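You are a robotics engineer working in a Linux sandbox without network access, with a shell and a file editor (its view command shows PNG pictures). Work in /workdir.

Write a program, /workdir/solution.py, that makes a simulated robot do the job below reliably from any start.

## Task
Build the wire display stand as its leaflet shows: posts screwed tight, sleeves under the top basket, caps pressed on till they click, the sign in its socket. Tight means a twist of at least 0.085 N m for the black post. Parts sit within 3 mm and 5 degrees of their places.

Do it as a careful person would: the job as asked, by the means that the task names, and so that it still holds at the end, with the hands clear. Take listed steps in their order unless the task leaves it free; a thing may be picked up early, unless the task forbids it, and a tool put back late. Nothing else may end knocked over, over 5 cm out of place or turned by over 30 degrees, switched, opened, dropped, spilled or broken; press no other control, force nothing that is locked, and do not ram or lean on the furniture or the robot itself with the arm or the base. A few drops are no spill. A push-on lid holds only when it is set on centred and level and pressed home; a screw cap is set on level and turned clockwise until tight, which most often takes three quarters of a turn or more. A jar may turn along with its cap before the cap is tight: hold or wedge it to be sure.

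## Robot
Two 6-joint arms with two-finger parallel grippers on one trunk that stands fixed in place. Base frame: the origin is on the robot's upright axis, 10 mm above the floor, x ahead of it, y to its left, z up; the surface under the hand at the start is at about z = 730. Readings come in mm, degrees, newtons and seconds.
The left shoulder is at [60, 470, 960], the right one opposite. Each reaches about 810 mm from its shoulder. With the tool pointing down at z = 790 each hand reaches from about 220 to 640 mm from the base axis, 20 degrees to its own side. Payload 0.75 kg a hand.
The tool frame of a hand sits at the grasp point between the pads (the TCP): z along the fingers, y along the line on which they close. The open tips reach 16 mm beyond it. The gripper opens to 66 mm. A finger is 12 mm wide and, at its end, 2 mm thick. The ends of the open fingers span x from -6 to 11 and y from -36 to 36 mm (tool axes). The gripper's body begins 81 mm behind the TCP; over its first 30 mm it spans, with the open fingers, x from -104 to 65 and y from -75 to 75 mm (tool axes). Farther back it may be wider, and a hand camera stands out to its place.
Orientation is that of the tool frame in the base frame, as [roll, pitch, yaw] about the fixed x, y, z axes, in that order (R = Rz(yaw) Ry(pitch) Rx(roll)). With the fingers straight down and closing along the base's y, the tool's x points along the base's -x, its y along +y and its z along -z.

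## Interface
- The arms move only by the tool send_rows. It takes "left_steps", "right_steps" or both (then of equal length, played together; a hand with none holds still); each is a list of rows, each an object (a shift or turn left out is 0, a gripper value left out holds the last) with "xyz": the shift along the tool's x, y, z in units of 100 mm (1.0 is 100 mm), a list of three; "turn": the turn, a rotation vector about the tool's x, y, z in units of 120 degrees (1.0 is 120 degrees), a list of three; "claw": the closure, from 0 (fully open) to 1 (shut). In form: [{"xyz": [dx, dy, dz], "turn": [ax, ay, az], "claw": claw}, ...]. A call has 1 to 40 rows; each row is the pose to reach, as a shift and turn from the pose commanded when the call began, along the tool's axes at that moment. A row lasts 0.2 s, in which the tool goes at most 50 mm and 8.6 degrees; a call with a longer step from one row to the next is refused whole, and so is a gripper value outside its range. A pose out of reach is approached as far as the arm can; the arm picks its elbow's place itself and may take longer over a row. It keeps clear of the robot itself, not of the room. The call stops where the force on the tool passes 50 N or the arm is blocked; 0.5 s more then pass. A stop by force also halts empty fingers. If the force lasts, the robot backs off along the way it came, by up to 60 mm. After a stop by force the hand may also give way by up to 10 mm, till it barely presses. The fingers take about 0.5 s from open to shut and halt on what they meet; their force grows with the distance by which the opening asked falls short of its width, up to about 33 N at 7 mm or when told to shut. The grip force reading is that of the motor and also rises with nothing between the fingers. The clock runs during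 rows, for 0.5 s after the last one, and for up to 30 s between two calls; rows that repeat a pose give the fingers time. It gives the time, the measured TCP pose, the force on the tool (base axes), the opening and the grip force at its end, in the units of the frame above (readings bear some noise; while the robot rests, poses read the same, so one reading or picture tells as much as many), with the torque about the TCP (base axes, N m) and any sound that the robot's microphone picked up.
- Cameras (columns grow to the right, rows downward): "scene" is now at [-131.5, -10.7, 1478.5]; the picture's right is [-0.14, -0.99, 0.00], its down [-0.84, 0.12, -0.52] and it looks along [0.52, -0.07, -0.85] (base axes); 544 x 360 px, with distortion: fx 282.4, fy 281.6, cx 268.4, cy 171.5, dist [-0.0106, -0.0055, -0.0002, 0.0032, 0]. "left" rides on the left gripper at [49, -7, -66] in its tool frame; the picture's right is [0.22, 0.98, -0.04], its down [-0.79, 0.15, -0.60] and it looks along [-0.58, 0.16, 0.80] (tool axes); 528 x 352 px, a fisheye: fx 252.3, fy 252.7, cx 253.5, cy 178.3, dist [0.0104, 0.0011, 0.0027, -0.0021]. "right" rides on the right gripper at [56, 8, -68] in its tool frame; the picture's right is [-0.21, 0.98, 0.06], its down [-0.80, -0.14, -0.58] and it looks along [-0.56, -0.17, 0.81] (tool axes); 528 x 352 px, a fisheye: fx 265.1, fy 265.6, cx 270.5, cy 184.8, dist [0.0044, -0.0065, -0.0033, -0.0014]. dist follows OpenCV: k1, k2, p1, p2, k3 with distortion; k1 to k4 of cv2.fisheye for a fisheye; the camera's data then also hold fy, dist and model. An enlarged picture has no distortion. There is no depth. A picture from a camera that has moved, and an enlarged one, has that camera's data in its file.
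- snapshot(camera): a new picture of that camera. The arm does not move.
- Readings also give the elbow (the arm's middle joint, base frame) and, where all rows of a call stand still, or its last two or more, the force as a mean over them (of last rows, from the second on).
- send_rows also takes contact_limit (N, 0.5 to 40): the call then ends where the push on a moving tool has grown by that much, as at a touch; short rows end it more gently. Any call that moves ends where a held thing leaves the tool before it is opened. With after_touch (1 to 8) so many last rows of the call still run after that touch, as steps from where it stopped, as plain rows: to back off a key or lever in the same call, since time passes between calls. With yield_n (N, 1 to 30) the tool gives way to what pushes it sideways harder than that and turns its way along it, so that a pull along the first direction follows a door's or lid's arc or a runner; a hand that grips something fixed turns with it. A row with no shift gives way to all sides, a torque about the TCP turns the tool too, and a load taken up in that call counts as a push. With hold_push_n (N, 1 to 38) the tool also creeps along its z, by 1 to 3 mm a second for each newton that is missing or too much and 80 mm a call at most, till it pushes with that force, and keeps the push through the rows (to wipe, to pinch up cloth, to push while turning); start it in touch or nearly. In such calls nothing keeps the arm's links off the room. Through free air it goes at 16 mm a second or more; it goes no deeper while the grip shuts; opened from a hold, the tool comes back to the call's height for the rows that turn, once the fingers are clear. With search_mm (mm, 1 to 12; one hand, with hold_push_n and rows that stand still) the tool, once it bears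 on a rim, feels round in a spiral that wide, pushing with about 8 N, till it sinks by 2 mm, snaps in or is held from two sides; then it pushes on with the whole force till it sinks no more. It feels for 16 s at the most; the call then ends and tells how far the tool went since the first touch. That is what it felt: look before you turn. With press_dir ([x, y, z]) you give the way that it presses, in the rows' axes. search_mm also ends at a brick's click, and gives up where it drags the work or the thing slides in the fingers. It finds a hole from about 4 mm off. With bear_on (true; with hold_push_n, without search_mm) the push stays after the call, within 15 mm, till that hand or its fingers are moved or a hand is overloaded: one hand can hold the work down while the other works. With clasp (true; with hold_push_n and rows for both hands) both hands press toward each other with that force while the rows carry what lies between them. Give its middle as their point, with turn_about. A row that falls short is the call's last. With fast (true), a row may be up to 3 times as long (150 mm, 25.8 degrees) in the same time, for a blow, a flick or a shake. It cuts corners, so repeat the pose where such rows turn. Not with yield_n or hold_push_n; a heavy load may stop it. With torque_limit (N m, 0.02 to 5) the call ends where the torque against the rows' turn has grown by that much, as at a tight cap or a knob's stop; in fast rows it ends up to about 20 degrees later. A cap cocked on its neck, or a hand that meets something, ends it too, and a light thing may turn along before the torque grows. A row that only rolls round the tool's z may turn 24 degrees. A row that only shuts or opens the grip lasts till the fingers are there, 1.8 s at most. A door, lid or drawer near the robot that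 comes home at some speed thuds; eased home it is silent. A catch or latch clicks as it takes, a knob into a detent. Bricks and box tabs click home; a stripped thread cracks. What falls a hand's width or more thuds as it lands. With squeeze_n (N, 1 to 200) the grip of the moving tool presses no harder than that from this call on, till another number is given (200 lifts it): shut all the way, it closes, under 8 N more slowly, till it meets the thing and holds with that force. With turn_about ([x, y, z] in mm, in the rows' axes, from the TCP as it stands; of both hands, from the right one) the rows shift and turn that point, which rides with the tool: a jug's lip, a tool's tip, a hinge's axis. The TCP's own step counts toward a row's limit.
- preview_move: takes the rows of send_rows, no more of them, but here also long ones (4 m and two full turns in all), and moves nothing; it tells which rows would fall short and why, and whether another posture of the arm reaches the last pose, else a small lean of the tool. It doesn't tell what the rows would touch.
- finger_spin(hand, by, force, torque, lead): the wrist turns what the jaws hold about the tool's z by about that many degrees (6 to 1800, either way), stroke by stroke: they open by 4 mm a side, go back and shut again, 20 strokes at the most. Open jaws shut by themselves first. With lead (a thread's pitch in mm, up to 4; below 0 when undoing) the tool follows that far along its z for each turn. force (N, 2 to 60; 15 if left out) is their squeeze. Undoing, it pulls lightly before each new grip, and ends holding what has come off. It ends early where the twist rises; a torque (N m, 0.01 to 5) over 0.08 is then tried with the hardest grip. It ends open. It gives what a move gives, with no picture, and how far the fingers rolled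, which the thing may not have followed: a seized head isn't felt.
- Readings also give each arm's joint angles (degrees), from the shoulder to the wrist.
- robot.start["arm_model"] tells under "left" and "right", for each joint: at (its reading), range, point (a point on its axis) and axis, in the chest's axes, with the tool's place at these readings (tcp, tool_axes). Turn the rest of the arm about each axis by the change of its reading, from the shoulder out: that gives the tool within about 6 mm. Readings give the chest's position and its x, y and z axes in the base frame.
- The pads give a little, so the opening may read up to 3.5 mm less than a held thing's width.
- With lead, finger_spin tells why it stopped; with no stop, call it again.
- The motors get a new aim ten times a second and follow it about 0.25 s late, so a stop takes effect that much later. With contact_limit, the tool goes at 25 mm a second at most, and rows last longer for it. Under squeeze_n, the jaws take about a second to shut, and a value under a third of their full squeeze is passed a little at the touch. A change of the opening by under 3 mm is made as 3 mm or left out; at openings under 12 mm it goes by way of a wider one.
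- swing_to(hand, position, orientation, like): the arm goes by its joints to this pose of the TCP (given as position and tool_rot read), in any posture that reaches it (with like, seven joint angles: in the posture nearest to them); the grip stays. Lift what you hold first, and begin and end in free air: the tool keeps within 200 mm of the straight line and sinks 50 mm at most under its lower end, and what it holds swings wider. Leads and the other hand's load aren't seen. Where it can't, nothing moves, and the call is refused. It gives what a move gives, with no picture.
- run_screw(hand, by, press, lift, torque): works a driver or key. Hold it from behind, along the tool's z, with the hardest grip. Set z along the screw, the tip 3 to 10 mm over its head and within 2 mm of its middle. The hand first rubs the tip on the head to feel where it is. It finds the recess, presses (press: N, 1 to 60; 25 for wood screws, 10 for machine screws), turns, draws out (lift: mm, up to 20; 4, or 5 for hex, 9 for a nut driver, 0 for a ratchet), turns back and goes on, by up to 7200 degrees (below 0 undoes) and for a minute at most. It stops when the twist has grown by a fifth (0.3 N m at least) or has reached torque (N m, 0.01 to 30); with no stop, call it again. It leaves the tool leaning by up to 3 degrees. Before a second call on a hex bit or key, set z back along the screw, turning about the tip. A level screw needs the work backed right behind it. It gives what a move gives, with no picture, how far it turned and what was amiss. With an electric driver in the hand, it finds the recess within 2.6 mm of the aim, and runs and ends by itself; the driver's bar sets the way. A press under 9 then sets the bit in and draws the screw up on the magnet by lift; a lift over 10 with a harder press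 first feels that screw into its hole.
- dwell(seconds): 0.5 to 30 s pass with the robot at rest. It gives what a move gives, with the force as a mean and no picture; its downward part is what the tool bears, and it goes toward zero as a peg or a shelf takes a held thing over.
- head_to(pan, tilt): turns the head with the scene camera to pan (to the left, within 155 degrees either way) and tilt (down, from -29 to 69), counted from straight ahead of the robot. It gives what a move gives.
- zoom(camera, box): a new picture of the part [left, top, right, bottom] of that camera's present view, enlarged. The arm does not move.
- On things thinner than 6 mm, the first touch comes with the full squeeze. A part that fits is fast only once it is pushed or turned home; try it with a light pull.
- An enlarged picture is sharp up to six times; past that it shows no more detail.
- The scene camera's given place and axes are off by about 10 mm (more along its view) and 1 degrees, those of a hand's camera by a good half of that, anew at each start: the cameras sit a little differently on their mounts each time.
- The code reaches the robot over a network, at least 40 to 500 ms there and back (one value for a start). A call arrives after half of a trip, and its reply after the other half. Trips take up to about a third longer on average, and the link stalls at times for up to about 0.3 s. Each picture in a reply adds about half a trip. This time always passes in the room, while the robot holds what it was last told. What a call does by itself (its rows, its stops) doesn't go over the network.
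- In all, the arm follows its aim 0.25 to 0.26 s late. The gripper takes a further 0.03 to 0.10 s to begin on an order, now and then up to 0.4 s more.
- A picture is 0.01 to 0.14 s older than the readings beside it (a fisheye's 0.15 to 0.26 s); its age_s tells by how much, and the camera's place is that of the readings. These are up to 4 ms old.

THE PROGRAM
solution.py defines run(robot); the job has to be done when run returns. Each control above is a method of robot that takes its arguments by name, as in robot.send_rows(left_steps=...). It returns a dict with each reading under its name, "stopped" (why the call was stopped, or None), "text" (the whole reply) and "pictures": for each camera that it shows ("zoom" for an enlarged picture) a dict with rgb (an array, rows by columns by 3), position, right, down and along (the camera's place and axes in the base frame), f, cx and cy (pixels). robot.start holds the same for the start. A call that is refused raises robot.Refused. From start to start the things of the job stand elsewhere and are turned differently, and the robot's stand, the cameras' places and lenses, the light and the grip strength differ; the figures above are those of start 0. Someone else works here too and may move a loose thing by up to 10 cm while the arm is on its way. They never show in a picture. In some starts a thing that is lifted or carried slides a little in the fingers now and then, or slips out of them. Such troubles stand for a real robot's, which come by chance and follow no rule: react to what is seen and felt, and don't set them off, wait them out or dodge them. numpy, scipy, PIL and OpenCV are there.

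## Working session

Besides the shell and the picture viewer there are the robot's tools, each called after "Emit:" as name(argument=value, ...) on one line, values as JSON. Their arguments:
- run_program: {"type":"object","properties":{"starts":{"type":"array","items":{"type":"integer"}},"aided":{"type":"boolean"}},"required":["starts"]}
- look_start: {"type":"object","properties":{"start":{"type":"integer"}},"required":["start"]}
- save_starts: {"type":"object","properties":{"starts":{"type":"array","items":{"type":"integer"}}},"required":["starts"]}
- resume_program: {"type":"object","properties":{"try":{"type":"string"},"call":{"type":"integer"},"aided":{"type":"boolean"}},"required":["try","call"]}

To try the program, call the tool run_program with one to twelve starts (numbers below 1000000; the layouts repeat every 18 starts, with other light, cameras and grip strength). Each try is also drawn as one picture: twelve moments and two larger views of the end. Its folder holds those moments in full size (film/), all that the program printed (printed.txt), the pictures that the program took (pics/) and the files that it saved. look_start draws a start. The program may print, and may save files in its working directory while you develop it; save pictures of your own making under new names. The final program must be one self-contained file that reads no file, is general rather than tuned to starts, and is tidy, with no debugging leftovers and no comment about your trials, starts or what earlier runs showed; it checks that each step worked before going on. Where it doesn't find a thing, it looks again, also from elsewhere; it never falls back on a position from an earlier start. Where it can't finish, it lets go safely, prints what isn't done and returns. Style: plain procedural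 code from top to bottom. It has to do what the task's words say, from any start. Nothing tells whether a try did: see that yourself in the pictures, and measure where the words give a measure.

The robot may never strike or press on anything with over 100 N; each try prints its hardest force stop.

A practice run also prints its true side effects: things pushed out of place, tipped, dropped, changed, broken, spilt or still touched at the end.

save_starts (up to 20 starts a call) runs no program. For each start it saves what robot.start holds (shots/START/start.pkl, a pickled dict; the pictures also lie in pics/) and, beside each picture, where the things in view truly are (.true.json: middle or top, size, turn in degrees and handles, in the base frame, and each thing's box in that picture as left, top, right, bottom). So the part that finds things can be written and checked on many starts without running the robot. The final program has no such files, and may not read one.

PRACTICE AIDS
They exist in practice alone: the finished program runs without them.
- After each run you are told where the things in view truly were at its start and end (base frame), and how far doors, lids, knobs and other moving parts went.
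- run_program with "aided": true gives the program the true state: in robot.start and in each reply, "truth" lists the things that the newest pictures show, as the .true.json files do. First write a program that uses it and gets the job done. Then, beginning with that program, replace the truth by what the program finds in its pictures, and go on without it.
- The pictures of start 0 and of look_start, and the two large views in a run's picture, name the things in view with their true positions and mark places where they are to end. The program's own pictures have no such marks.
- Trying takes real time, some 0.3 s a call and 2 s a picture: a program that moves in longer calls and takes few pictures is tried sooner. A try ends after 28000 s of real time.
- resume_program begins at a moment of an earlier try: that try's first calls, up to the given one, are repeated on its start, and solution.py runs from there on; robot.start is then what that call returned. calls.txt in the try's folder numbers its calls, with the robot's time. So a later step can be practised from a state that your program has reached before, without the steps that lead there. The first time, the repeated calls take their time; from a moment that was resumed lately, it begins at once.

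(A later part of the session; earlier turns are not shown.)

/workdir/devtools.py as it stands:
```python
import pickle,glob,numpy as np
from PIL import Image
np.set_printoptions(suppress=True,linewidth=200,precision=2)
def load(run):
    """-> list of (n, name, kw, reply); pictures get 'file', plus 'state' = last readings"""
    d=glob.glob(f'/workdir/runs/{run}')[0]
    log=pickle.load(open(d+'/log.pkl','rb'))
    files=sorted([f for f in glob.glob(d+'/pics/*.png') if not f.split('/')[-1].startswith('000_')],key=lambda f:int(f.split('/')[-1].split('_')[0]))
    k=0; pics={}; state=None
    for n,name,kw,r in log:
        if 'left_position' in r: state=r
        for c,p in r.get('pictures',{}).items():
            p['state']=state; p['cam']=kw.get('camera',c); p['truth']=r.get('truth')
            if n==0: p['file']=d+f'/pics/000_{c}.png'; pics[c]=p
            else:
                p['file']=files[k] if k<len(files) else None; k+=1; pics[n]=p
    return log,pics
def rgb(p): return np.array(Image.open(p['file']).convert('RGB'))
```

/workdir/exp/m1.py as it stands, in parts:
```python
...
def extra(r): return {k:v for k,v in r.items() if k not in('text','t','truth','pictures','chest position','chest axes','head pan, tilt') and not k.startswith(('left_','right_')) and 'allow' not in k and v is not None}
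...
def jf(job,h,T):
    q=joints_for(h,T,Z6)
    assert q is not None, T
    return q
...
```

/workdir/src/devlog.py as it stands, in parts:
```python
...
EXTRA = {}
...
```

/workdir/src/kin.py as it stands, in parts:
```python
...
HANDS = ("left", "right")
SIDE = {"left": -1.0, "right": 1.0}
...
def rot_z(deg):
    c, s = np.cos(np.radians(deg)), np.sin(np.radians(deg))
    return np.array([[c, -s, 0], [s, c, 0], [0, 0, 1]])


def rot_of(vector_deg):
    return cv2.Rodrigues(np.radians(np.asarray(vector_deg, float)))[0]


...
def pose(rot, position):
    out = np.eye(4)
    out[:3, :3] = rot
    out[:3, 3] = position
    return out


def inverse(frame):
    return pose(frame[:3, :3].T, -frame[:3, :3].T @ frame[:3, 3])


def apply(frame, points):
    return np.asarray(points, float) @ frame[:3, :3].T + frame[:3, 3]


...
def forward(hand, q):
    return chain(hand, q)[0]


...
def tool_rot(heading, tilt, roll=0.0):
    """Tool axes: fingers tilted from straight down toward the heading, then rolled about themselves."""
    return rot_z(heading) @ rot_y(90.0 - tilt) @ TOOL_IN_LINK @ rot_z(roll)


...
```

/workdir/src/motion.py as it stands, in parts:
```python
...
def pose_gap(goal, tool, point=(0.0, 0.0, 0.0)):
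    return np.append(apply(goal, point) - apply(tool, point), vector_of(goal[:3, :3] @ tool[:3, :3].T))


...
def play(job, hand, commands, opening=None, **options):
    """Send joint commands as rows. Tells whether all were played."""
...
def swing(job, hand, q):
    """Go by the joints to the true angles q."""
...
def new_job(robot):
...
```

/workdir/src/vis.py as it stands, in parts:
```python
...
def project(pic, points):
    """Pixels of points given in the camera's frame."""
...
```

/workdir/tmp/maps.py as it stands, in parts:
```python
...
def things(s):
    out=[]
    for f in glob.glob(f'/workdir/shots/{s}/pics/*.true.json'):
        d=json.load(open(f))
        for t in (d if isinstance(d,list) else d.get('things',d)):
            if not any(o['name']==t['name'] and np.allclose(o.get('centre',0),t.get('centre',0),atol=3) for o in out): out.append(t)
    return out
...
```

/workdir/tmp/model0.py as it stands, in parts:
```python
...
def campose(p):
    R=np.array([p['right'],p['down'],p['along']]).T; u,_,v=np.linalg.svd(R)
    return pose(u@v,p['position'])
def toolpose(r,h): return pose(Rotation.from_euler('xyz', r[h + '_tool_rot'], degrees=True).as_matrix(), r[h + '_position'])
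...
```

```bash
cd /workdir && cat > exp/e10.py <<'E'

def run(robot):
    job=new_job(robot); h='left'; arm=job[h]
    q0=jf(job,h,pose(tool_rot(-45,25),[440,90,960]))
    out=EXTRA['out']=[]
    for j,st in ((0,0.08),(4,0.12),(2,0.15),(1,0.25),(3,0.15)):
      for rows in (1,4):
        swing(job,h,q0-2); swing(job,h,q0); a=arm['aim'].copy(); out.append((j,rows,0,arm['aim'].copy(),arm['q'].copy(),arm['force'],arm['torque']))
        for k in list(range(1,6))+list(range(4,-8,-1)):
            c=a.copy(); c[j]+=st*k; play(job,h,[c]*rows); out.append((j,rows,k,arm['aim'].copy(),arm['q'].copy(),arm['force'],arm['torque']))
E
cat src/kin.py src/vis.py src/shapes.py src/motion.py exp/m1.py exp/e10.py src/devlog.py > solution.py
```

```text
(no output)
```

Emit:
run_program(starts=[0], aided=true)

```text
start 0: the program ran to its end; ended at 253 s after 190 calls; force stops 0; side effects: none; picture: runs/018_start0/film.png
truly, at the start (base frame, mm): stand base middle [617.0, 105.0, 762.0], turned -95.0 degrees; top basket middle [435.0, 87.0, 742.0], turned -96.0 degrees; price sign middle [579.0, -163.0, 771.0], turned -92.0 degrees; tapered sleeve middle [393.0, -238.0, 743.0], turned 59.0 degrees; tapered sleeve middle [489.0, -248.0, 743.0], turned 120.0 degrees; tapered sleeve middle [657.0, -83.0, 743.0], turned -72.0 degrees; black post middle [475.0, 332.0, 806.0], turned 163.0 degrees; post cap middle [369.0, -109.0, 738.0], turned 70.0 degrees; black post middle [525.0, 315.0, 806.0], turned -45.0 degrees; post cap middle [382.0, -177.0, 738.0], turned 98.0 degrees; black post middle [575.0, 298.0, 806.0], turned -35.0 degrees; post cap middle [317.0, 27.0, 738.0], turned 90.0 degrees; black post middle [625.0, 280.0, 806.0], turned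 -4.0 degrees; post cap middle [490.0, -79.0, 738.0], turned 46.0 degrees; post holder middle [550.0, 306.0, 746.0], turned -109.0 degrees; cork parts board middle [500.0, -160.0, 739.0], turned -92.0 degrees
truly, at the end (base frame, mm): stand base middle [617.0, 105.0, 762.0], turned -95.0 degrees; top basket middle [435.0, 87.0, 742.0], turned -96.0 degrees; price sign middle [579.0, -163.0, 771.0], turned -92.0 degrees; tapered sleeve middle [393.0, -238.0, 743.0], turned 59.0 degrees; tapered sleeve middle [489.0, -248.0, 743.0], turned 120.0 degrees; tapered sleeve middle [657.0, -83.0, 743.0], turned -72.0 degrees; black post middle [475.0, 332.0, 806.0], turned 163.0 degrees; post cap middle [369.0, -109.0, 738.0], turned 70.0 degrees; black post middle [525.0, 315.0, 806.0], turned -45.0 degrees; post cap middle [382.0, -177.0, 738.0], turned 98.0 degrees; black post middle [575.0, 298.0, 806.0], turned -35.0 degrees; post cap middle [317.0, 27.0, 738.0], turned 90.0 degrees; black post middle [625.0, 280.0, 806.0], turned -4.0 degrees; post cap middle [490.0, -79.0, 738.0], turned 46.0 degrees; post holder middle [550.0, 306.0, 746.0], turned -109.0 degrees; cork parts board middle [500.0, -160.0, 739.0], turned -92.0 degrees
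real 149 s, cpu 1 s, calls 190
```

```bash
cd /workdir && python - <<'E'
import pickle,numpy as np
np.set_printoptions(suppress=True,precision=2,linewidth=220)
o=pickle.load(open('runs/018_start0/extra.pkl','rb'))['out']
for i in range(0,len(o),18):
    b=o[i:i+18]; j=b[0][0]; Q=np.array([x[4] for x in b]); A=np.array([x[3] for x in b])
    print('joint',j,'rows',b[0][1],'lag0',Q[0]-A[0],'others range',np.ptp(Q,axis=0))
    if b[0][1]==1: print('  cmd',np.round((A[:,j]-A[0,j])*100).astype(int))
    print('  q  ',np.round((Q[:,j]-Q[0,j])*100).astype(int))
E
```

```text
joint 0 rows 1 lag0 [ 0.15  0.26 -0.   -0.54 -0.15  0.13] others range [0.73 0.13 0.49 0.58 0.11 0.42]
  cmd [  0   8  16  24  32  40  32  24  16   8   0  -8 -16 -24 -32 -40 -48 -56]
  q   [  0   1   1   0   0   6  10  10  10  10  -1  -1 -10 -19 -24 -41 -47 -63]
joint 0 rows 4 lag0 [ 0.02  0.18  0.22 -0.08 -0.46 -0.38] others range [0.79 0.35 0.19 0.12 0.81 0.7 ]
  q   [  0  -1   9   9  19  38  38  39  39  21  14   2   1   1 -17 -17 -31 -41]
joint 4 rows 1 lag0 [ 0.08  0.35 -0.07 -0.26 -0.14 -0.24] others range [0.19 0.14 0.57 0.51 1.12 0.44]
  cmd [  0  12  24  36  48  60  48  36  24  12   0 -12 -24 -36 -48 -60 -72 -84]
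  q   [  0   1  30  34  34  34  34  34  34  33  33  33   3   3   3   3   3 -77]
joint 4 rows 4 lag0 [-0.07  0.28 -0.04  0.13 -0.12 -0.49] others range [0.07 0.37 0.63 0.28 1.01 0.76]
  q   [  0  -1  27  30  30  37  37  41  58  59   7  19  19  19  20 -42 -42 -42]
joint 2 rows 1 lag0 [ 0.07  0.14  0.23 -0.38 -0.39 -0.01] others range [0.05 0.44 1.23 0.52 0.93 0.32]
  cmd [   0   15   30   45   60   75   60   45   30   15    0  -15  -30  -45  -60  -75  -90 -105]
  q   [  0  22  28  28  65  85  85  85  83  40  39  42  39  29  28 -23 -36 -38]
joint 2 rows 4 lag0 [ 0.01  0.35 -0.21 -0.06 -0.   -0.29] others range [0.04 0.35 1.09 0.53 0.98 0.72]
  q   [  0  47  99  99  99 101 101 102  98  97  72  41  38  38  38  26  17  -8]
joint 1 rows 1 lag0 [ 0.01  0.34 -0.03 -0.16 -0.14 -0.26] others range [0.04 1.21 0.36 0.46 0.57 0.73]
  cmd [   0   25   50   75  100  125  100   75   50   25    0  -25  -50  -75 -100 -125 -150 -175]
  q   [  0  13  49  74  99 112 112 111 111 112 110 113 112  99  52  35  28  -9]
joint 1 rows 4 lag0 [ 0.13  0.22  0.11 -0.56 -0.22  0.22] others range [0.05 1.48 0.48 0.65 0.61 0.11]
  q   [  0  43  46  97 108 145 145 146 146 146 146 146 128  93  85  22   8  -2]
joint 3 rows 1 lag0 [ 0.21  0.27  0.05 -0.66 -0.35  0.24] others range [0.19 0.33 0.27 1.54 0.62 0.52]
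  cmd [   0   15   30   45   60   75   60   45   30   15    0  -15  -30  -45  -60  -75  -90 -105]
  q   [  0  96  97  97  97 117 117 119 119  95  89  89  27  27  27  27 -35 -35]
joint 3 rows 4 lag0 [ 0.04  0.16  0.17 -0.26 -0.31 -0.31] others range [0.09 0.31 0.14 1.7  0.48 0.43]
  q   [  0  10  48  80  80  80  80  87  87  63  63  62  39 -19 -19 -19 -82 -82]
```

```bash
cd /workdir && python - <<'E'
import pickle,numpy as np
exec(open('src/kin.py').read()); exec(open('src/motion.py').read())
np.set_printoptions(suppress=True,precision=2,linewidth=220)
o=pickle.load(open('runs/018_start0/extra.pkl','rb'))['out']
for i in (18,36):
    b=o[i:i+18]
    for x in b: print(x[2],x[4]-x[3],pose_gap(forward('left',x[4]),forward('left',x[3])),x[5],x[6])
E
```

```text
0 [ 0.02  0.18  0.22 -0.08 -0.46 -0.38] [ 0.37 -0.28 -2.47  0.13 -0.21 -0.38] [ 0.5 -2.1  1.9] [-0.04 -0.2  -0.01]
1 [-0.08  0.2   0.36 -0.08 -0.53 -0.19] [ 0.7   0.62 -3.47  0.14 -0.1  -0.12] [ 1.  -0.2  2.5] [-0.02 -0.13  0.  ]
2 [-0.05  0.32  0.39 -0.08 -0.04 -0.  ] [-0.65  1.63 -5.45  0.53  0.41  0.03] [-3.3  2.9 -0.1] [-0.21 -0.11  0.04]
3 [-0.13  0.32  0.39 -0.08 -0.04 -0.  ] [-0.12  2.16 -5.45  0.53  0.41  0.11] [-2.3  2.   0.9] [-0.2  -0.13  0.  ]
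4 [-0.11  0.3   0.36 -0.1  -0.03  0.1 ] [-0.1   2.01 -5.07  0.48  0.4   0.18] [-0.5  0.7  2. ] [-0.08 -0.02 -0.03]
5 [-0.    0.36  0.36 -0.19 -0.05  0.32] [-0.63  1.41 -5.67  0.52  0.43  0.24] [-2.5  2.8  0.7] [-0.13 -0.07  0.02]
4 [ 0.08  0.36  0.36 -0.19 -0.05  0.32] [-1.17  0.89 -5.67  0.52  0.43  0.16] [0.  0.4 1.3] [-0.06  0.01  0.  ]
3 [ 0.16  0.36  0.36 -0.2  -0.05  0.28] [-1.72  0.34 -5.67  0.53  0.42  0.04] [-2.6  2.4  0.5] [-0.18 -0.14  0.01]
2 [ 0.24  0.36  0.36 -0.2  -0.05  0.28] [-2.26 -0.18 -5.67  0.53  0.42 -0.04] [-2.2  1.2  0.4] [-0.15 -0.15  0.01]
1 [ 0.15  0.4   0.4  -0.19  0.07  0.1 ] [-2.06  0.8  -6.45  0.72  0.51 -0.11] [-1.9  2.3  0.2] [-0.1  -0.15  0.01]
0 [ 0.16  0.4   0.4  -0.19  0.07 -0.03] [-2.13  0.73 -6.45  0.76  0.47 -0.24] [-2.7  3.1  0.8] [-0.05 -0.12  0.01]
-1 [ 0.12  0.39  0.42 -0.14  0.08 -0.21] [-2.01  1.01 -6.45  0.78  0.46 -0.34] [-3.7  3.2  0. ] [-0.09 -0.18 -0.01]
-2 [ 0.19  0.45  0.35 -0.15  0.26  0.13] [-2.66  0.73 -6.88  0.81  0.68 -0.11] [-3.5  3.8 -0.9] [-0.18 -0.16 -0.02]
-3 [ 0.27  0.45  0.35 -0.15  0.26  0.13] [-3.2   0.2  -6.88  0.81  0.68 -0.19] [-3.7  4.   0.1] [-0.19 -0.14 -0.03]
-4 [ 0.16  0.52  0.37 -0.15  0.28  0.09] [-2.61  1.03 -7.69  0.9   0.75 -0.12] [-4.7  4.4 -1.9] [-0.13 -0.18  0.  ]
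-5 [ 0.24  0.52  0.37 -0.15  0.28  0.09] [-3.14  0.49 -7.69  0.9   0.75 -0.2 ] [-5.   5.3 -0.4] [-0.15 -0.23  0.  ]
-6 [ 0.19  0.53  0.38 -0.16  0.27 -0.07] [-2.76  0.87 -7.78  0.96  0.71 -0.29] [-1.1  1.9  0.6] [-0.03 -0.1  -0.02]
-7 [ 0.17  0.53  0.38 -0.08  0.27 -0.19] [-2.79  0.83 -7.78  0.94  0.72 -0.36] [-1.2  1.3  0.7] [-0.03 -0.13  0.  ]
0 [ 0.08  0.35 -0.07 -0.26 -0.14 -0.24] [ 0.48 -0.6  -2.59  0.34 -0.15 -0.37] [ 0.7 -0.4  2.8] [-0.03 -0.17 -0.04]
1 [ 0.06  0.33  0.39 -0.19 -0.25 -0.18] [-0.71  0.66 -5.29  0.52  0.15 -0.27] [ 1.6 -1.4  2.6] [ 0.08 -0.01 -0.05]
2 [ 0.09  0.34  0.39 -0.08 -0.08  0.04] [-1.53  0.61 -5.61  0.51  0.42 -0.08] [-2.1  2.2  0.9] [-0.06 -0.2  -0.02]
3 [ 0.06  0.35  0.41  0.   -0.16 -0.1 ] [-1.35  0.55 -5.65  0.45  0.39 -0.15] [ 1.9 -2.7  2.1] [ 0.13  0.06 -0.02]
4 [ 0.06  0.35  0.41  0.   -0.28 -0.1 ] [-1.08  0.28 -5.57  0.37  0.31 -0.15] [ 1.4 -3.1  2.7] [ 0.14  0.03 -0.04]
5 [ 0.06  0.35  0.41  0.   -0.4  -0.1 ] [-0.82  0.01 -5.39  0.28  0.23 -0.15] [ 1.7 -1.9  1.8] [ 0.13  0.05 -0.04]
4 [ 0.06  0.35  0.41  0.   -0.28 -0.1 ] [-1.08  0.28 -5.57  0.37  0.31 -0.15] [ 1.5 -2.1  1.7] [0.12 0.05 0.01]
3 [ 0.06  0.35  0.41  0.   -0.16 -0.1 ] [-1.35  0.55 -5.74  0.45  0.4  -0.15] [ 1.9 -3.2  4. ] [ 0.16  0.1  -0.01]
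2 [ 0.06  0.35  0.41  0.   -0.04 -0.1 ] [-1.62  0.82 -5.92  0.54  0.48 -0.15] [-0.1  1.2  1.2] [ 0.02 -0.07 -0.01]
1 [ 0.03  0.47  0.42 -0.    0.07 -0.11] [-1.7   1.28 -7.19  0.71  0.64 -0.13] [-4.2  4.  -1.1] [-0.11 -0.22  0.01]
0 [ 0.03  0.47  0.42 -0.    0.19 -0.11] [-1.97  1.55 -7.36  0.79  0.72 -0.13] [-4.5  4.4  0. ] [-0.09 -0.18 -0.01]
-1 [ 0.03  0.47  0.42 -0.    0.31 -0.11] [-2.24  1.81 -7.54  0.88  0.81 -0.13] [-4.6  4.  -1.1] [-0.09 -0.17  0.01]
-2 [ 0.02  0.47  0.42  0.23  0.13 -0.29] [-2.2   1.07 -7.32  0.65  0.79 -0.22] [ 1.8 -1.5  1.9] [0.19 0.08 0.  ]
-3 [ 0.02  0.47  0.42  0.23  0.25 -0.29] [-2.47  1.34 -7.5   0.74  0.87 -0.23] [ 1.2 -1.7  2.5] [ 0.19  0.1  -0.03]
-4 [-0.06  0.47  0.42  0.25  0.37 -0.39] [-2.23  2.11 -7.68  0.83  0.94 -0.22] [-0.2 -0.8  1.1] [0.12 0.08 0.01]
-5 [-0.06  0.47  0.42  0.25  0.49 -0.39] [-2.49  2.38 -7.86  0.92  1.03 -0.22] [-2.3  1.7  0.8] [ 0.08 -0.05 -0.03]
-6 [-0.06  0.47  0.42  0.25  0.61 -0.39] [-2.76  2.64 -8.05  1.    1.11 -0.22] [-2.1  2.   0.7] [ 0.07 -0.03 -0.01]
-7 [-0.09  0.47  0.5   0.24 -0.08 -0.4 ] [-1.26  1.61 -7.64  0.59  0.68 -0.2 ] [ 2.3 -1.5  1.1] [0.06 0.17 0.02]
```

Emit:
save_starts(starts=[18,19,20,21,22,23,24,25,26,27,28,29,30,31,32,33,34,35,42,53])

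```text
shots/18: start.pkl, pics/000_scene.true.json, pics/000_right.true.json, pics/000_left.true.json
shots/19: start.pkl, pics/000_scene.true.json, pics/000_right.true.json, pics/000_left.true.json
shots/20: start.pkl, pics/000_scene.true.json, pics/000_right.true.json, pics/000_left.true.json
shots/21: start.pkl, pics/000_scene.true.json, pics/000_right.true.json, pics/000_left.true.json
shots/22: start.pkl, pics/000_scene.true.json, pics/000_right.true.json, pics/000_left.true.json
shots/23: start.pkl, pics/000_scene.true.json, pics/000_right.true.json, pics/000_left.true.json
shots/24: start.pkl, pics/000_scene.true.json, pics/000_right.true.json, pics/000_left.true.json
shots/25: start.pkl, pics/000_scene.true.json, pics/000_right.true.json, pics/000_left.true.json
shots/26: start.pkl, pics/000_scene.true.json, pics/000_right.true.json, pics/000_left.true.json
shots/27: start.pkl, pics/000_scene.true.json, pics/000_right.true.json, pics/000_left.true.json
shots/28: start.pkl, pics/000_scene.true.json, pics/000_right.true.json, pics/000_left.true.json
shots/29: start.pkl, pics/000_scene.true.json, pics/000_right.true.json, pics/000_left.true.json
shots/30: start.pkl, pics/000_scene.true.json, pics/000_right.true.json, pics/000_left.true.json
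shots/31: start.pkl, pics/000_scene.true.json, pics/000_right.true.json, pics/000_left.true.json
shots/32: start.pkl, pics/000_scene.true.json, pics/000_right.true.json, pics/000_left.true.json
shots/33: start.pkl, pics/000_scene.true.json, pics/000_right.true.json, pics/000_left.true.json
shots/34: start.pkl, pics/000_scene.true.json, pics/000_right.true.json, pics/000_left.true.json
shots/35: start.pkl, pics/000_scene.true.json, pics/000_right.true.json, pics/000_left.true.json
shots/42: start.pkl, pics/000_scene.true.json, pics/000_right.true.json, pics/000_left.true.json
shots/53: start.pkl, pics/000_scene.true.json, pics/000_right.true.json, pics/000_left.true.json
```

```bash
cd /workdir && python - <<'E'
import sys; sys.path.insert(0,'tmp')
from maps import *
for l in range(18):
    row=[]
    for s in (l,l+18,l+36):
        T=things(s)
        if not T: continue
        g=lambda n:[t for t in T if n in t['name']]
        f=lambda t:'%d,%d,%d'%(t['centre'][0],t['centre'][1],t['yaw'])
        row.append(' '.join(f(t) for n in('base','basket','sign') for t in g(n))+' s%d'%g('base')[0]['size'][0]+' tilts'+''.join(' %d'%t['tilt'] for t in g('cap')+g('sleeve') if t['tilt']>0))
    print(l,' | '.join(row))
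E
```

```text
0 617,105,-95 435,87,-96 579,-163,-92 s239 tilts | 617,105,-95 435,87,-96 579,-163,-92 s239 tilts
1 626,73,-102 462,99,-101 552,-181,-109 s241 tilts | 626,73,-102 462,99,-101 552,-181,-109 s241 tilts
2 644,149,-80 458,157,-90 548,-42,-78 s245 tilts | 644,149,-80 458,157,-90 548,-42,-78 s245 tilts
3 589,101,78 398,102,-86 513,-143,-97 s235 tilts | 589,102,78 398,102,-86 513,-143,-97 s235 tilts
4 592,39,-95 394,22,-87 527,-217,-93 s237 tilts | 592,39,-95 394,22,-87 527,-217,-92 s237 tilts
5 605,-51,-80 426,-1,-77 542,-268,-100 s238 tilts | 605,-51,-80 426,-1,-77 542,-268,-100 s238 tilts
6 602,71,-87 431,77,100 576,-156,-103 s235 tilts | 602,71,-87 431,77,100 576,-156,-103 s235 tilts | 602,71,-87 431,77,100 576,-156,-103 s235 tilts
7 601,92,-78 435,39,-86 539,-153,-83 s234 tilts | 601,92,-78 435,39,-86 539,-153,-83 s234 tilts
8 624,-133,-98 451,-103,-94 555,-322,-98 s237 tilts | 624,-133,-98 451,-103,-94 555,-322,-98 s237 tilts
9 607,82,-79 425,115,-95 528,-160,-102 s235 tilts | 607,82,-79 425,115,-95 528,-160,-102 s235 tilts
10 595,23,-90 415,7,-85 561,-214,-81 s241 tilts | 595,23,-90 415,7,-85 561,-214,-81 s241 tilts
11 605,48,-69 437,-24,-80 564,-195,-82 s230 tilts | 605,48,-69 437,-24,-80 564,-195,-82 s230 tilts
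12 595,123,-111 408,116,-96 523,-126,-104 s231 tilts | 595,123,-111 408,116,-96 523,-126,-104 s231 tilts
13 614,131,-88 449,120,-89 547,-102,-94 s239 tilts | 614,131,-88 449,120,-89 547,-102,-94 s239 tilts
14 620,67,-92 452,80,-96 565,-192,-105 s246 tilts | 620,67,-92 452,80,-96 584,-141,-83 s246 tilts
15 601,73,-87 414,76,-96 552,-131,-91 s245 tilts | 601,73,-87 414,76,-96 552,-131,-91 s245 tilts
16 618,-111,-110 450,-95,-103 529,-288,-90 s230 tilts 13 | 618,-111,-110 450,-95,-103 529,-288,-90 s230 tilts
17 577,52,-85 389,58,88 544,-185,-95 s240 tilts | 577,52,-85 389,58,88 544,-185,-95 s240 tilts | 577,52,-85 389,58,88 544,-185,-95 s240 tilts
```

```bash
cd /workdir && python - <<'E'
import sys,pickle; sys.path.insert(0,'tmp')
from maps import *
from PIL import Image
ims=[]
for l in range(18):
    T=things(l)+things(l+18); g=lambda n:[t for t in T if n in t['name']]
    st=[pickle.load(open(f'shots/{s}/start.pkl','rb')) for s in (l,l+18)]
    print(l,[(t['centre'],t['yaw']) for t in g('lamp')[:1]],[np.round(x[h+'_position']).astype(int).tolist() for x in st for h in('left','right')])
    p=st[0]['pictures']['scene']; c=np.array([p['right'],p['down'],p['along']])@(np.array([500,-150,950])-p['position'])
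    u,v=p['cx']+p['f']*c[0]/c[2],p['cy']+p['f']*c[1]/c[2]; r=p['f']*650/c[2]
    ims.append(np.array(Image.fromarray(p['rgb']).crop((int(u-r),int(v-r*.8),int(u+r),int(v+r*.8))).resize((260,208),Image.BICUBIC)))
Image.fromarray(np.vstack([np.hstack(ims[i:i+6]) for i in (0,6,12)])).save('tmp/s.png')
E
```

```text
0 [] [[382, 224, 1019], [325, -137, 1024], [363, 205, 1015], [321, -147, 1054]]
1 [] [[332, 119, 1031], [314, -161, 1040], [334, 114, 1040], [382, -166, 966]]
2 [] [[374, 184, 996], [344, -74, 968], [286, 753, 990], [397, -125, 968]]
3 [] [[328, 130, 1034], [317, -154, 1030], [306, 177, 1096], [324, -138, 1011]]
4 [] [[271, 101, 1077], [320, -149, 1029], [337, 106, 1003], [368, -195, 1013]]
5 [] [[376, 645, 966], [335, -249, 1097], [376, 645, 966], [347, -232, 1088]]
6 [] [[340, 93, 989], [354, -221, 1008], [342, 83, 1016], [312, -166, 1074]]
7 [([574.0, -458.0, 1134.0], -50.0)] [[272, 98, 1071], [324, -140, 1017], [332, 120, 1037], [268, -108, 1075]]
8 [([536.0, -580.0, 1130.0], -141.0)] [[345, 70, 1022], [335, -250, 1061], [346, 67, 1030], [441, -402, 1006]]
9 [] [[390, 148, 978], [375, -181, 978], [321, 147, 1038], [309, -172, 1089]]
10 [([605.0, -542.0, 1126.0], -105.0)] [[341, 88, 1011], [320, -150, 1063], [341, 89, 1004], [446, -279, 1004]]
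11 [] [[349, 687, 997], [345, -235, 1054], [349, 686, 979], [346, -233, 1077]]
12 [] [[367, 199, 1020], [282, -61, 1071], [317, 158, 1074], [284, -52, 1060]]
13 [] [[367, 198, 1020], [277, -77, 1060], [316, 157, 1042], [338, -104, 1032]]
14 [([524.0, -414.0, 1131.0], -108.0)] [[271, 99, 1062], [306, -176, 1062], [267, 110, 1068], [378, -176, 1003]]
15 [([544.0, -386.0, 1136.0], -131.0)] [[338, 100, 1025], [322, -144, 1042], [339, 94, 980], [372, -188, 1003]]
16 [([495.0, -540.0, 1130.0], -137.0)] [[351, 22, 971], [388, -317, 1049], [287, 26, 1035], [332, -255, 1066]]
17 [] [[341, 88, 977], [354, -220, 999], [284, 52, 1059], [260, -126, 1099]]
```

View /workdir/tmp/s.png

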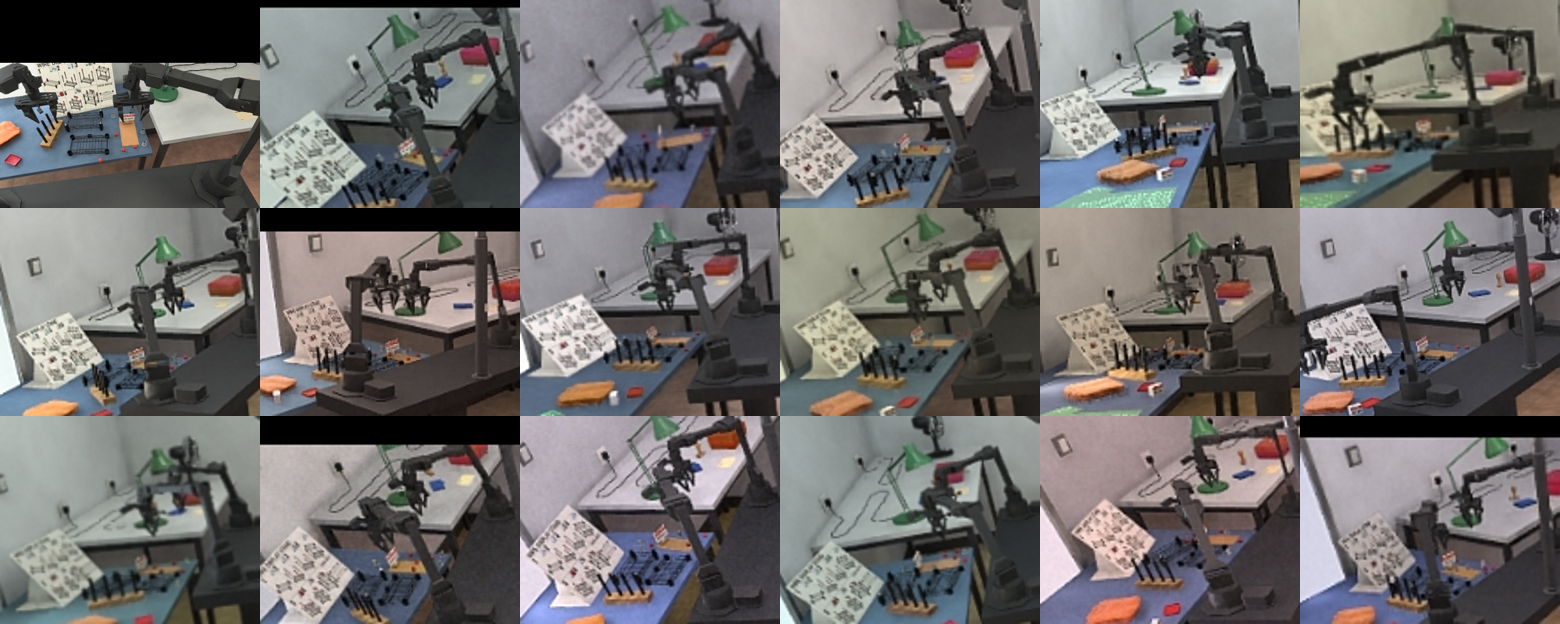

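```bash
cd /workdir; cat tmp/model0.py tmp/f.py; ls tmp
```

```text
import sys; sys.path[:0]=['/workdir','/workdir/src']
from devtools import *
exec(open('/workdir/src/kin.py').read()+open('/workdir/src/vis.py').read())
P0=dict(a=105,b=56.5,rc=13.6,hc=23,zl=2.5,zu=20,rr=1.8,zw=5,rw=1.3,pitch=17.7,yl=28.3,zlong=2.2,rl=1.8,zx=93,zy=44.5,rz=1.1,
        Brc=13.6,Bc0=17,Bc1=40,Bzl=19.5,Bzu=37,Bzw=22,Bzlong=19.2,Brf=10.5,Bf1=5,Brs=8,Bs1=54,Brl=8)
def model(P,base):
    g=lambda k:P['B'+k] if base else P[k]
    a,b=P['a'],P['b']; R=[]
    for sx in(1,-1):
        for sy in(1,-1):
            if base: R+=lathe([(0,P['Bf1'],P['Brf'],P['Brf']),(P['Bf1'],P['Bc0'],P['Brl'],P['Brl']),(P['Bc0'],P['Bc1'],P['Brc'],P['Brc']),(P['Bc1'],P['Bs1'],P['Brs'],P['Brs'])],sx*a,sy*b)
            else: R+=lathe([(0,P['hc'],P['rc'],P['rc'])],sx*a,sy*b)
    for s in(1,-1):
        for z in(g('zl'),g('zu')):
            R+=[rod((-a+13,s*b,z),(a-13,s*b,z),P['rr']),rod((s*a,-b+13,z),(s*a,b-13,z),P['rr'])]
        R+=[rod((-a,s*P['yl'],g('zlong')),(a,s*P['yl'],g('zlong')),P['rl'])]
        zz=(g('zl'),g('zu'))
        x=np.linspace(-P['zx'],P['zx'],9); y=np.linspace(-P['zy'],P['zy'],5)
        R+=[rod((x[k],s*b,zz[k%2]),(x[k+1],s*b,zz[1-k%2]),P['rz']) for k in range(8)]
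        R+=[rod((s*a,y[k],zz[k%2]),(s*a,y[k+1],zz[1-k%2]),P['rz']) for k in range(4)]
    R+=[rod((k*P['pitch'],-b,g('zw')),(k*P['pitch'],b,g('zw')),P['rw']) for k in range(-4,5)]
    return np.array(R,float)
def campose(p):
    R=np.array([p['right'],p['down'],p['along']]).T; u,_,v=np.linalg.svd(R)
    return pose(u@v,p['position'])
def toolpose(r,h): return pose(Rotation.from_euler('xyz', r[h + '_tool_rot'], degrees=True).as_matrix(), r[h + '_position'])
def overlay(p,dbgs,k=2):
    im=cv2.resize(p['rgb'],None,fx=k,fy=k,interpolation=cv2.INTER_CUBIC)
    for d in dbgs:
        for (u,v),g in zip(d[0],d[1]): cv2.circle(im,(int(round((u+.5)*k-.5)),int(round((v+.5)*k-.5))),1,(0,255,0) if g else (255,0,0),-1)
    return im
def coarse(p,img,rods,F,hidden,span=7,step=0.5):
    # search camera rotations for the best overlap of band-passed darkness with the model
    s=p['f']*np.radians(step)*0.8
    v=np.minimum(img,1.0); band=cv2.GaussianBlur(v,(0,0),s*3)-cv2.GaussianBlur(v,(0,0),s); band[hidden>0]=0; band[[0,-1]]=0; band[:,[0,-1]]=0
    r=moved(F,rods); pts=[]; w=[]
    for o in r:
        L=np.linalg.norm(o[3:6]-o[:3]); n=int(np.ceil(L/14)); t=(np.arange(n)+.5)[:,None]/n
        pts.append(o[:3]+t*(o[3:6]-o[:3])); w+= [L/n*min(o[6],6)]*n
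    pts=np.vstack(pts); w=np.array(w)
    g=np.arange(-span,span+.01,step); V=np.stack(np.meshgrid(g,g,np.arange(-6,6.1,2)),-1).reshape(-1,3)
    c=unit(pts.mean(0)); e1=unit(np.cross(c,[0,1,0])); B=np.array([e1,np.cross(c,e1),c])
    Rs=Rotation.from_rotvec(V@B,degrees=True).as_matrix()
    sc=sample(band,project(p,pts@Rs.transpose(0,2,1)))@w
    return pose(Rs[np.argmax(sc)],[0,0,0])
exec(open('/workdir/tmp/model0.py').read()+open('/workdir/src/shapes.py').read())
res=pickle.load(open('/workdir/tmp/fits1.pkl','rb'))
ok=lambda v:v['share']>0.8 and v['cnt']>300
def gravity(h,q):
    T,pt,ax=chain(h,q); g=np.array([0,0,-9.81e-3])
    ms=[(0.8,(pt[1]+pt[2])/2*0.7+pt[2]*0.3,2),(0.75,(pt[2]+pt[3])/2,3),(0.8,T[:3,3]-T[:3,2]*115-T[:3,0]*15,6)]
    return np.array([sum(m*ax[j]@np.cross(c-pt[j],g) for m,c,k in ms if j<k) for j in range(6)])
def data(st,h):
    log,pics=load(f'007_start{st}'); prev=None; dirs={}; d=np.zeros(6)
    for n,name,kw,r in log:
        if 'left_position' in r:
            q=np.delete(r[h+'_joint angles'],2)
            if prev is not None: d=np.clip(d+(q-prev)/0.5,-1,1)
            prev=q
        dirs[n]=d
    out=[]
    for (s,hh,n,b),v in res.items():
        if (s,hh)==(st,h) and ok(v):
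            r=v['pic']['state']; q=np.delete(r[h+'_joint angles'],2)
            out.append(dict(v,n=n,b=b,q=q,tool=toolpose(r,h),C=campose(v['pic']),g=gravity(h,q),d=dirs[n],fish=bool(v['pic'].get('model'))))
    return out
if __name__=='__main__':
  for st in (0,1,3,6):
    for h in HANDS:
        D=data(st,h)
        # fisheye vs zoom consistency
        dd=[]
        for a in D:
            for c in D:
                if a['fish'] and c['n']==a['n']+1 and a['b']==c['b']:
                    dd.append(np.r_[vector_of(a['T'][:3,:3]@c['T'][:3,:3].T),project(a['pic'],a['T'][:3,3])-project(a['pic'],c['T'][:3,3]),np.linalg.norm(a['T'][:3,3])-np.linalg.norm(c['T'][:3,3])])
        print(st,h,len(D),'fish-zoom',np.median(dd,0),np.std(dd,0))
        D=[a for a in D if not a['fish']]
        W0={a['b']:a['W'] for a in D}
        names=['mount','off','flex','play','gplay','obj']; sl=dict(mount=range(0,6),off=range(6,12),flex=range(12,18),play=range(18,24),gplay=range(24,30))
        def resid(x,ret=False):
            out=[]; s=x[30]
            for a in D:
                q=a['q']+x[6:12]+x[12:18]*a['g']+x[18:24]*a['d']+x[24:30]*np.tanh(a['g']/0.03)
                C=forward(h,q)@inverse(forward(h,a['q']))@a['C']@pose(rot_of(x[:3]),x[3:6])
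                o=x[31+3*a['b']:34+3*a['b']]; W=W0[a['b']]@pose(rot_z(o[2]),[o[0],o[1],x[37]])
                T=a['T'].copy(); T[:3,3]*=s; E=C@T
                out.append(np.r_[vector_of(E[:3,:3]@W[:3,:3].T)*3,E[:3,3]-W[:3,3]])
            if ret: return np.array(out)
            return np.r_[np.ravel(out),x[:30]/sig,x[31:]/0.3]
        for use in (['mount','off'],['mount','off','flex'],['mount','off','flex','play'],['mount','off','flex','gplay'],['mount','off','flex','play','gplay']):
            sig=np.ones(30)*1e-4
            for u in use: sig[list(sl[u])]=10
            sig[11]=1e-4
            x=np.zeros(38); x[30]=0.96
            x=optimize.least_squares(resid,x,method='lm',max_nfev=200).x; r=resid(x,True)
            print('   rms',r.std(0),'s %.4f'%x[30],*[f'{u} {x[list(sl[u])]}' for u in use if len(use) in(3,5)])
P.pkl
a.py
b.py
c.py
cmd_.py
d.py
d2.py
e.py
f.py
fits0.pkl
fits1.pkl
g.py
h.py
i.py
k.py
maps.py
model0.py
s.png
s1.png
sheet0.png
sheet1.png
```

```bash
cd /workdir && cat > tmp/fing.py <<'E'
exec(open('/workdir/tmp/model0.py').read())
CAL={'left':([0.18,2.36,-2.82,-4.48,3.06,4.12],[0.07,-0.33,0.68,-0.21,-1.0,3.6]),'right':([-0.53,0.55,0.6,5.12,-12.81,-5.15],[0.02,-0.8,0.83,0.69,-1.58,0])}
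FINGER=np.array([[16.5,-3.5,8.5,2.5],[-20,-14,17,15],[-55,-26,26,28],[-75,-28,28,34]])
def finger_mask(pic,mount,width):
    mask=np.zeros(pic['rgb'].shape[:2],np.uint8); t=np.linspace(0,1,6)[:,None]
    for side in(1,-1):
        for a,b in zip(FINGER[:-1],FINGER[1:]):
            pts=[[x,side*(width/2+y),z] for z,x0,x1,th in a+t*(b-a) for x in np.linspace(x0,x1,4) for y in(0,th)]
            cv2.fillConvexPoly(mask,cv2.convexHull(np.round(project(pic,apply(inverse(mount),pts))).astype(np.int32)),255)
    return mask
log,pics=load('007_start0'); ims=[]
for h in HANDS:
    m,o=CAL[h]; ns=[n for n in pics if isinstance(n,int) and pics[n]['cam']==h and pics[n].get('model')][:7]
    for n in ns[::3]:
        p=pics[n]; p['rgb']=rgb(p); M=pose(rot_z(-SIDE[h]*o[5]),[0,0,0])@inverse(toolpose(p['state'],h))@campose(p)@pose(rot_of(m[:3]),m[3:])
        M2=pose(rot_z(2*SIDE[h]*o[5]),[0,0,0])@M
        im=(255*(p['rgb']/255)**0.6).astype(np.uint8)
        for MM,c in((M,(255,0,0)),(M2,(0,255,0))):
            mk=finger_mask(p,MM,p['state'][h+'_width']); im[cv2.Canny(mk,50,100)>0]=c
        ims.append(im)
Image.fromarray(np.vstack([np.hstack(ims[:3]),np.hstack(ims[3:])])).save('/workdir/tmp/s.png')
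E
python tmp/fing.py
```

```text
(no output)
```

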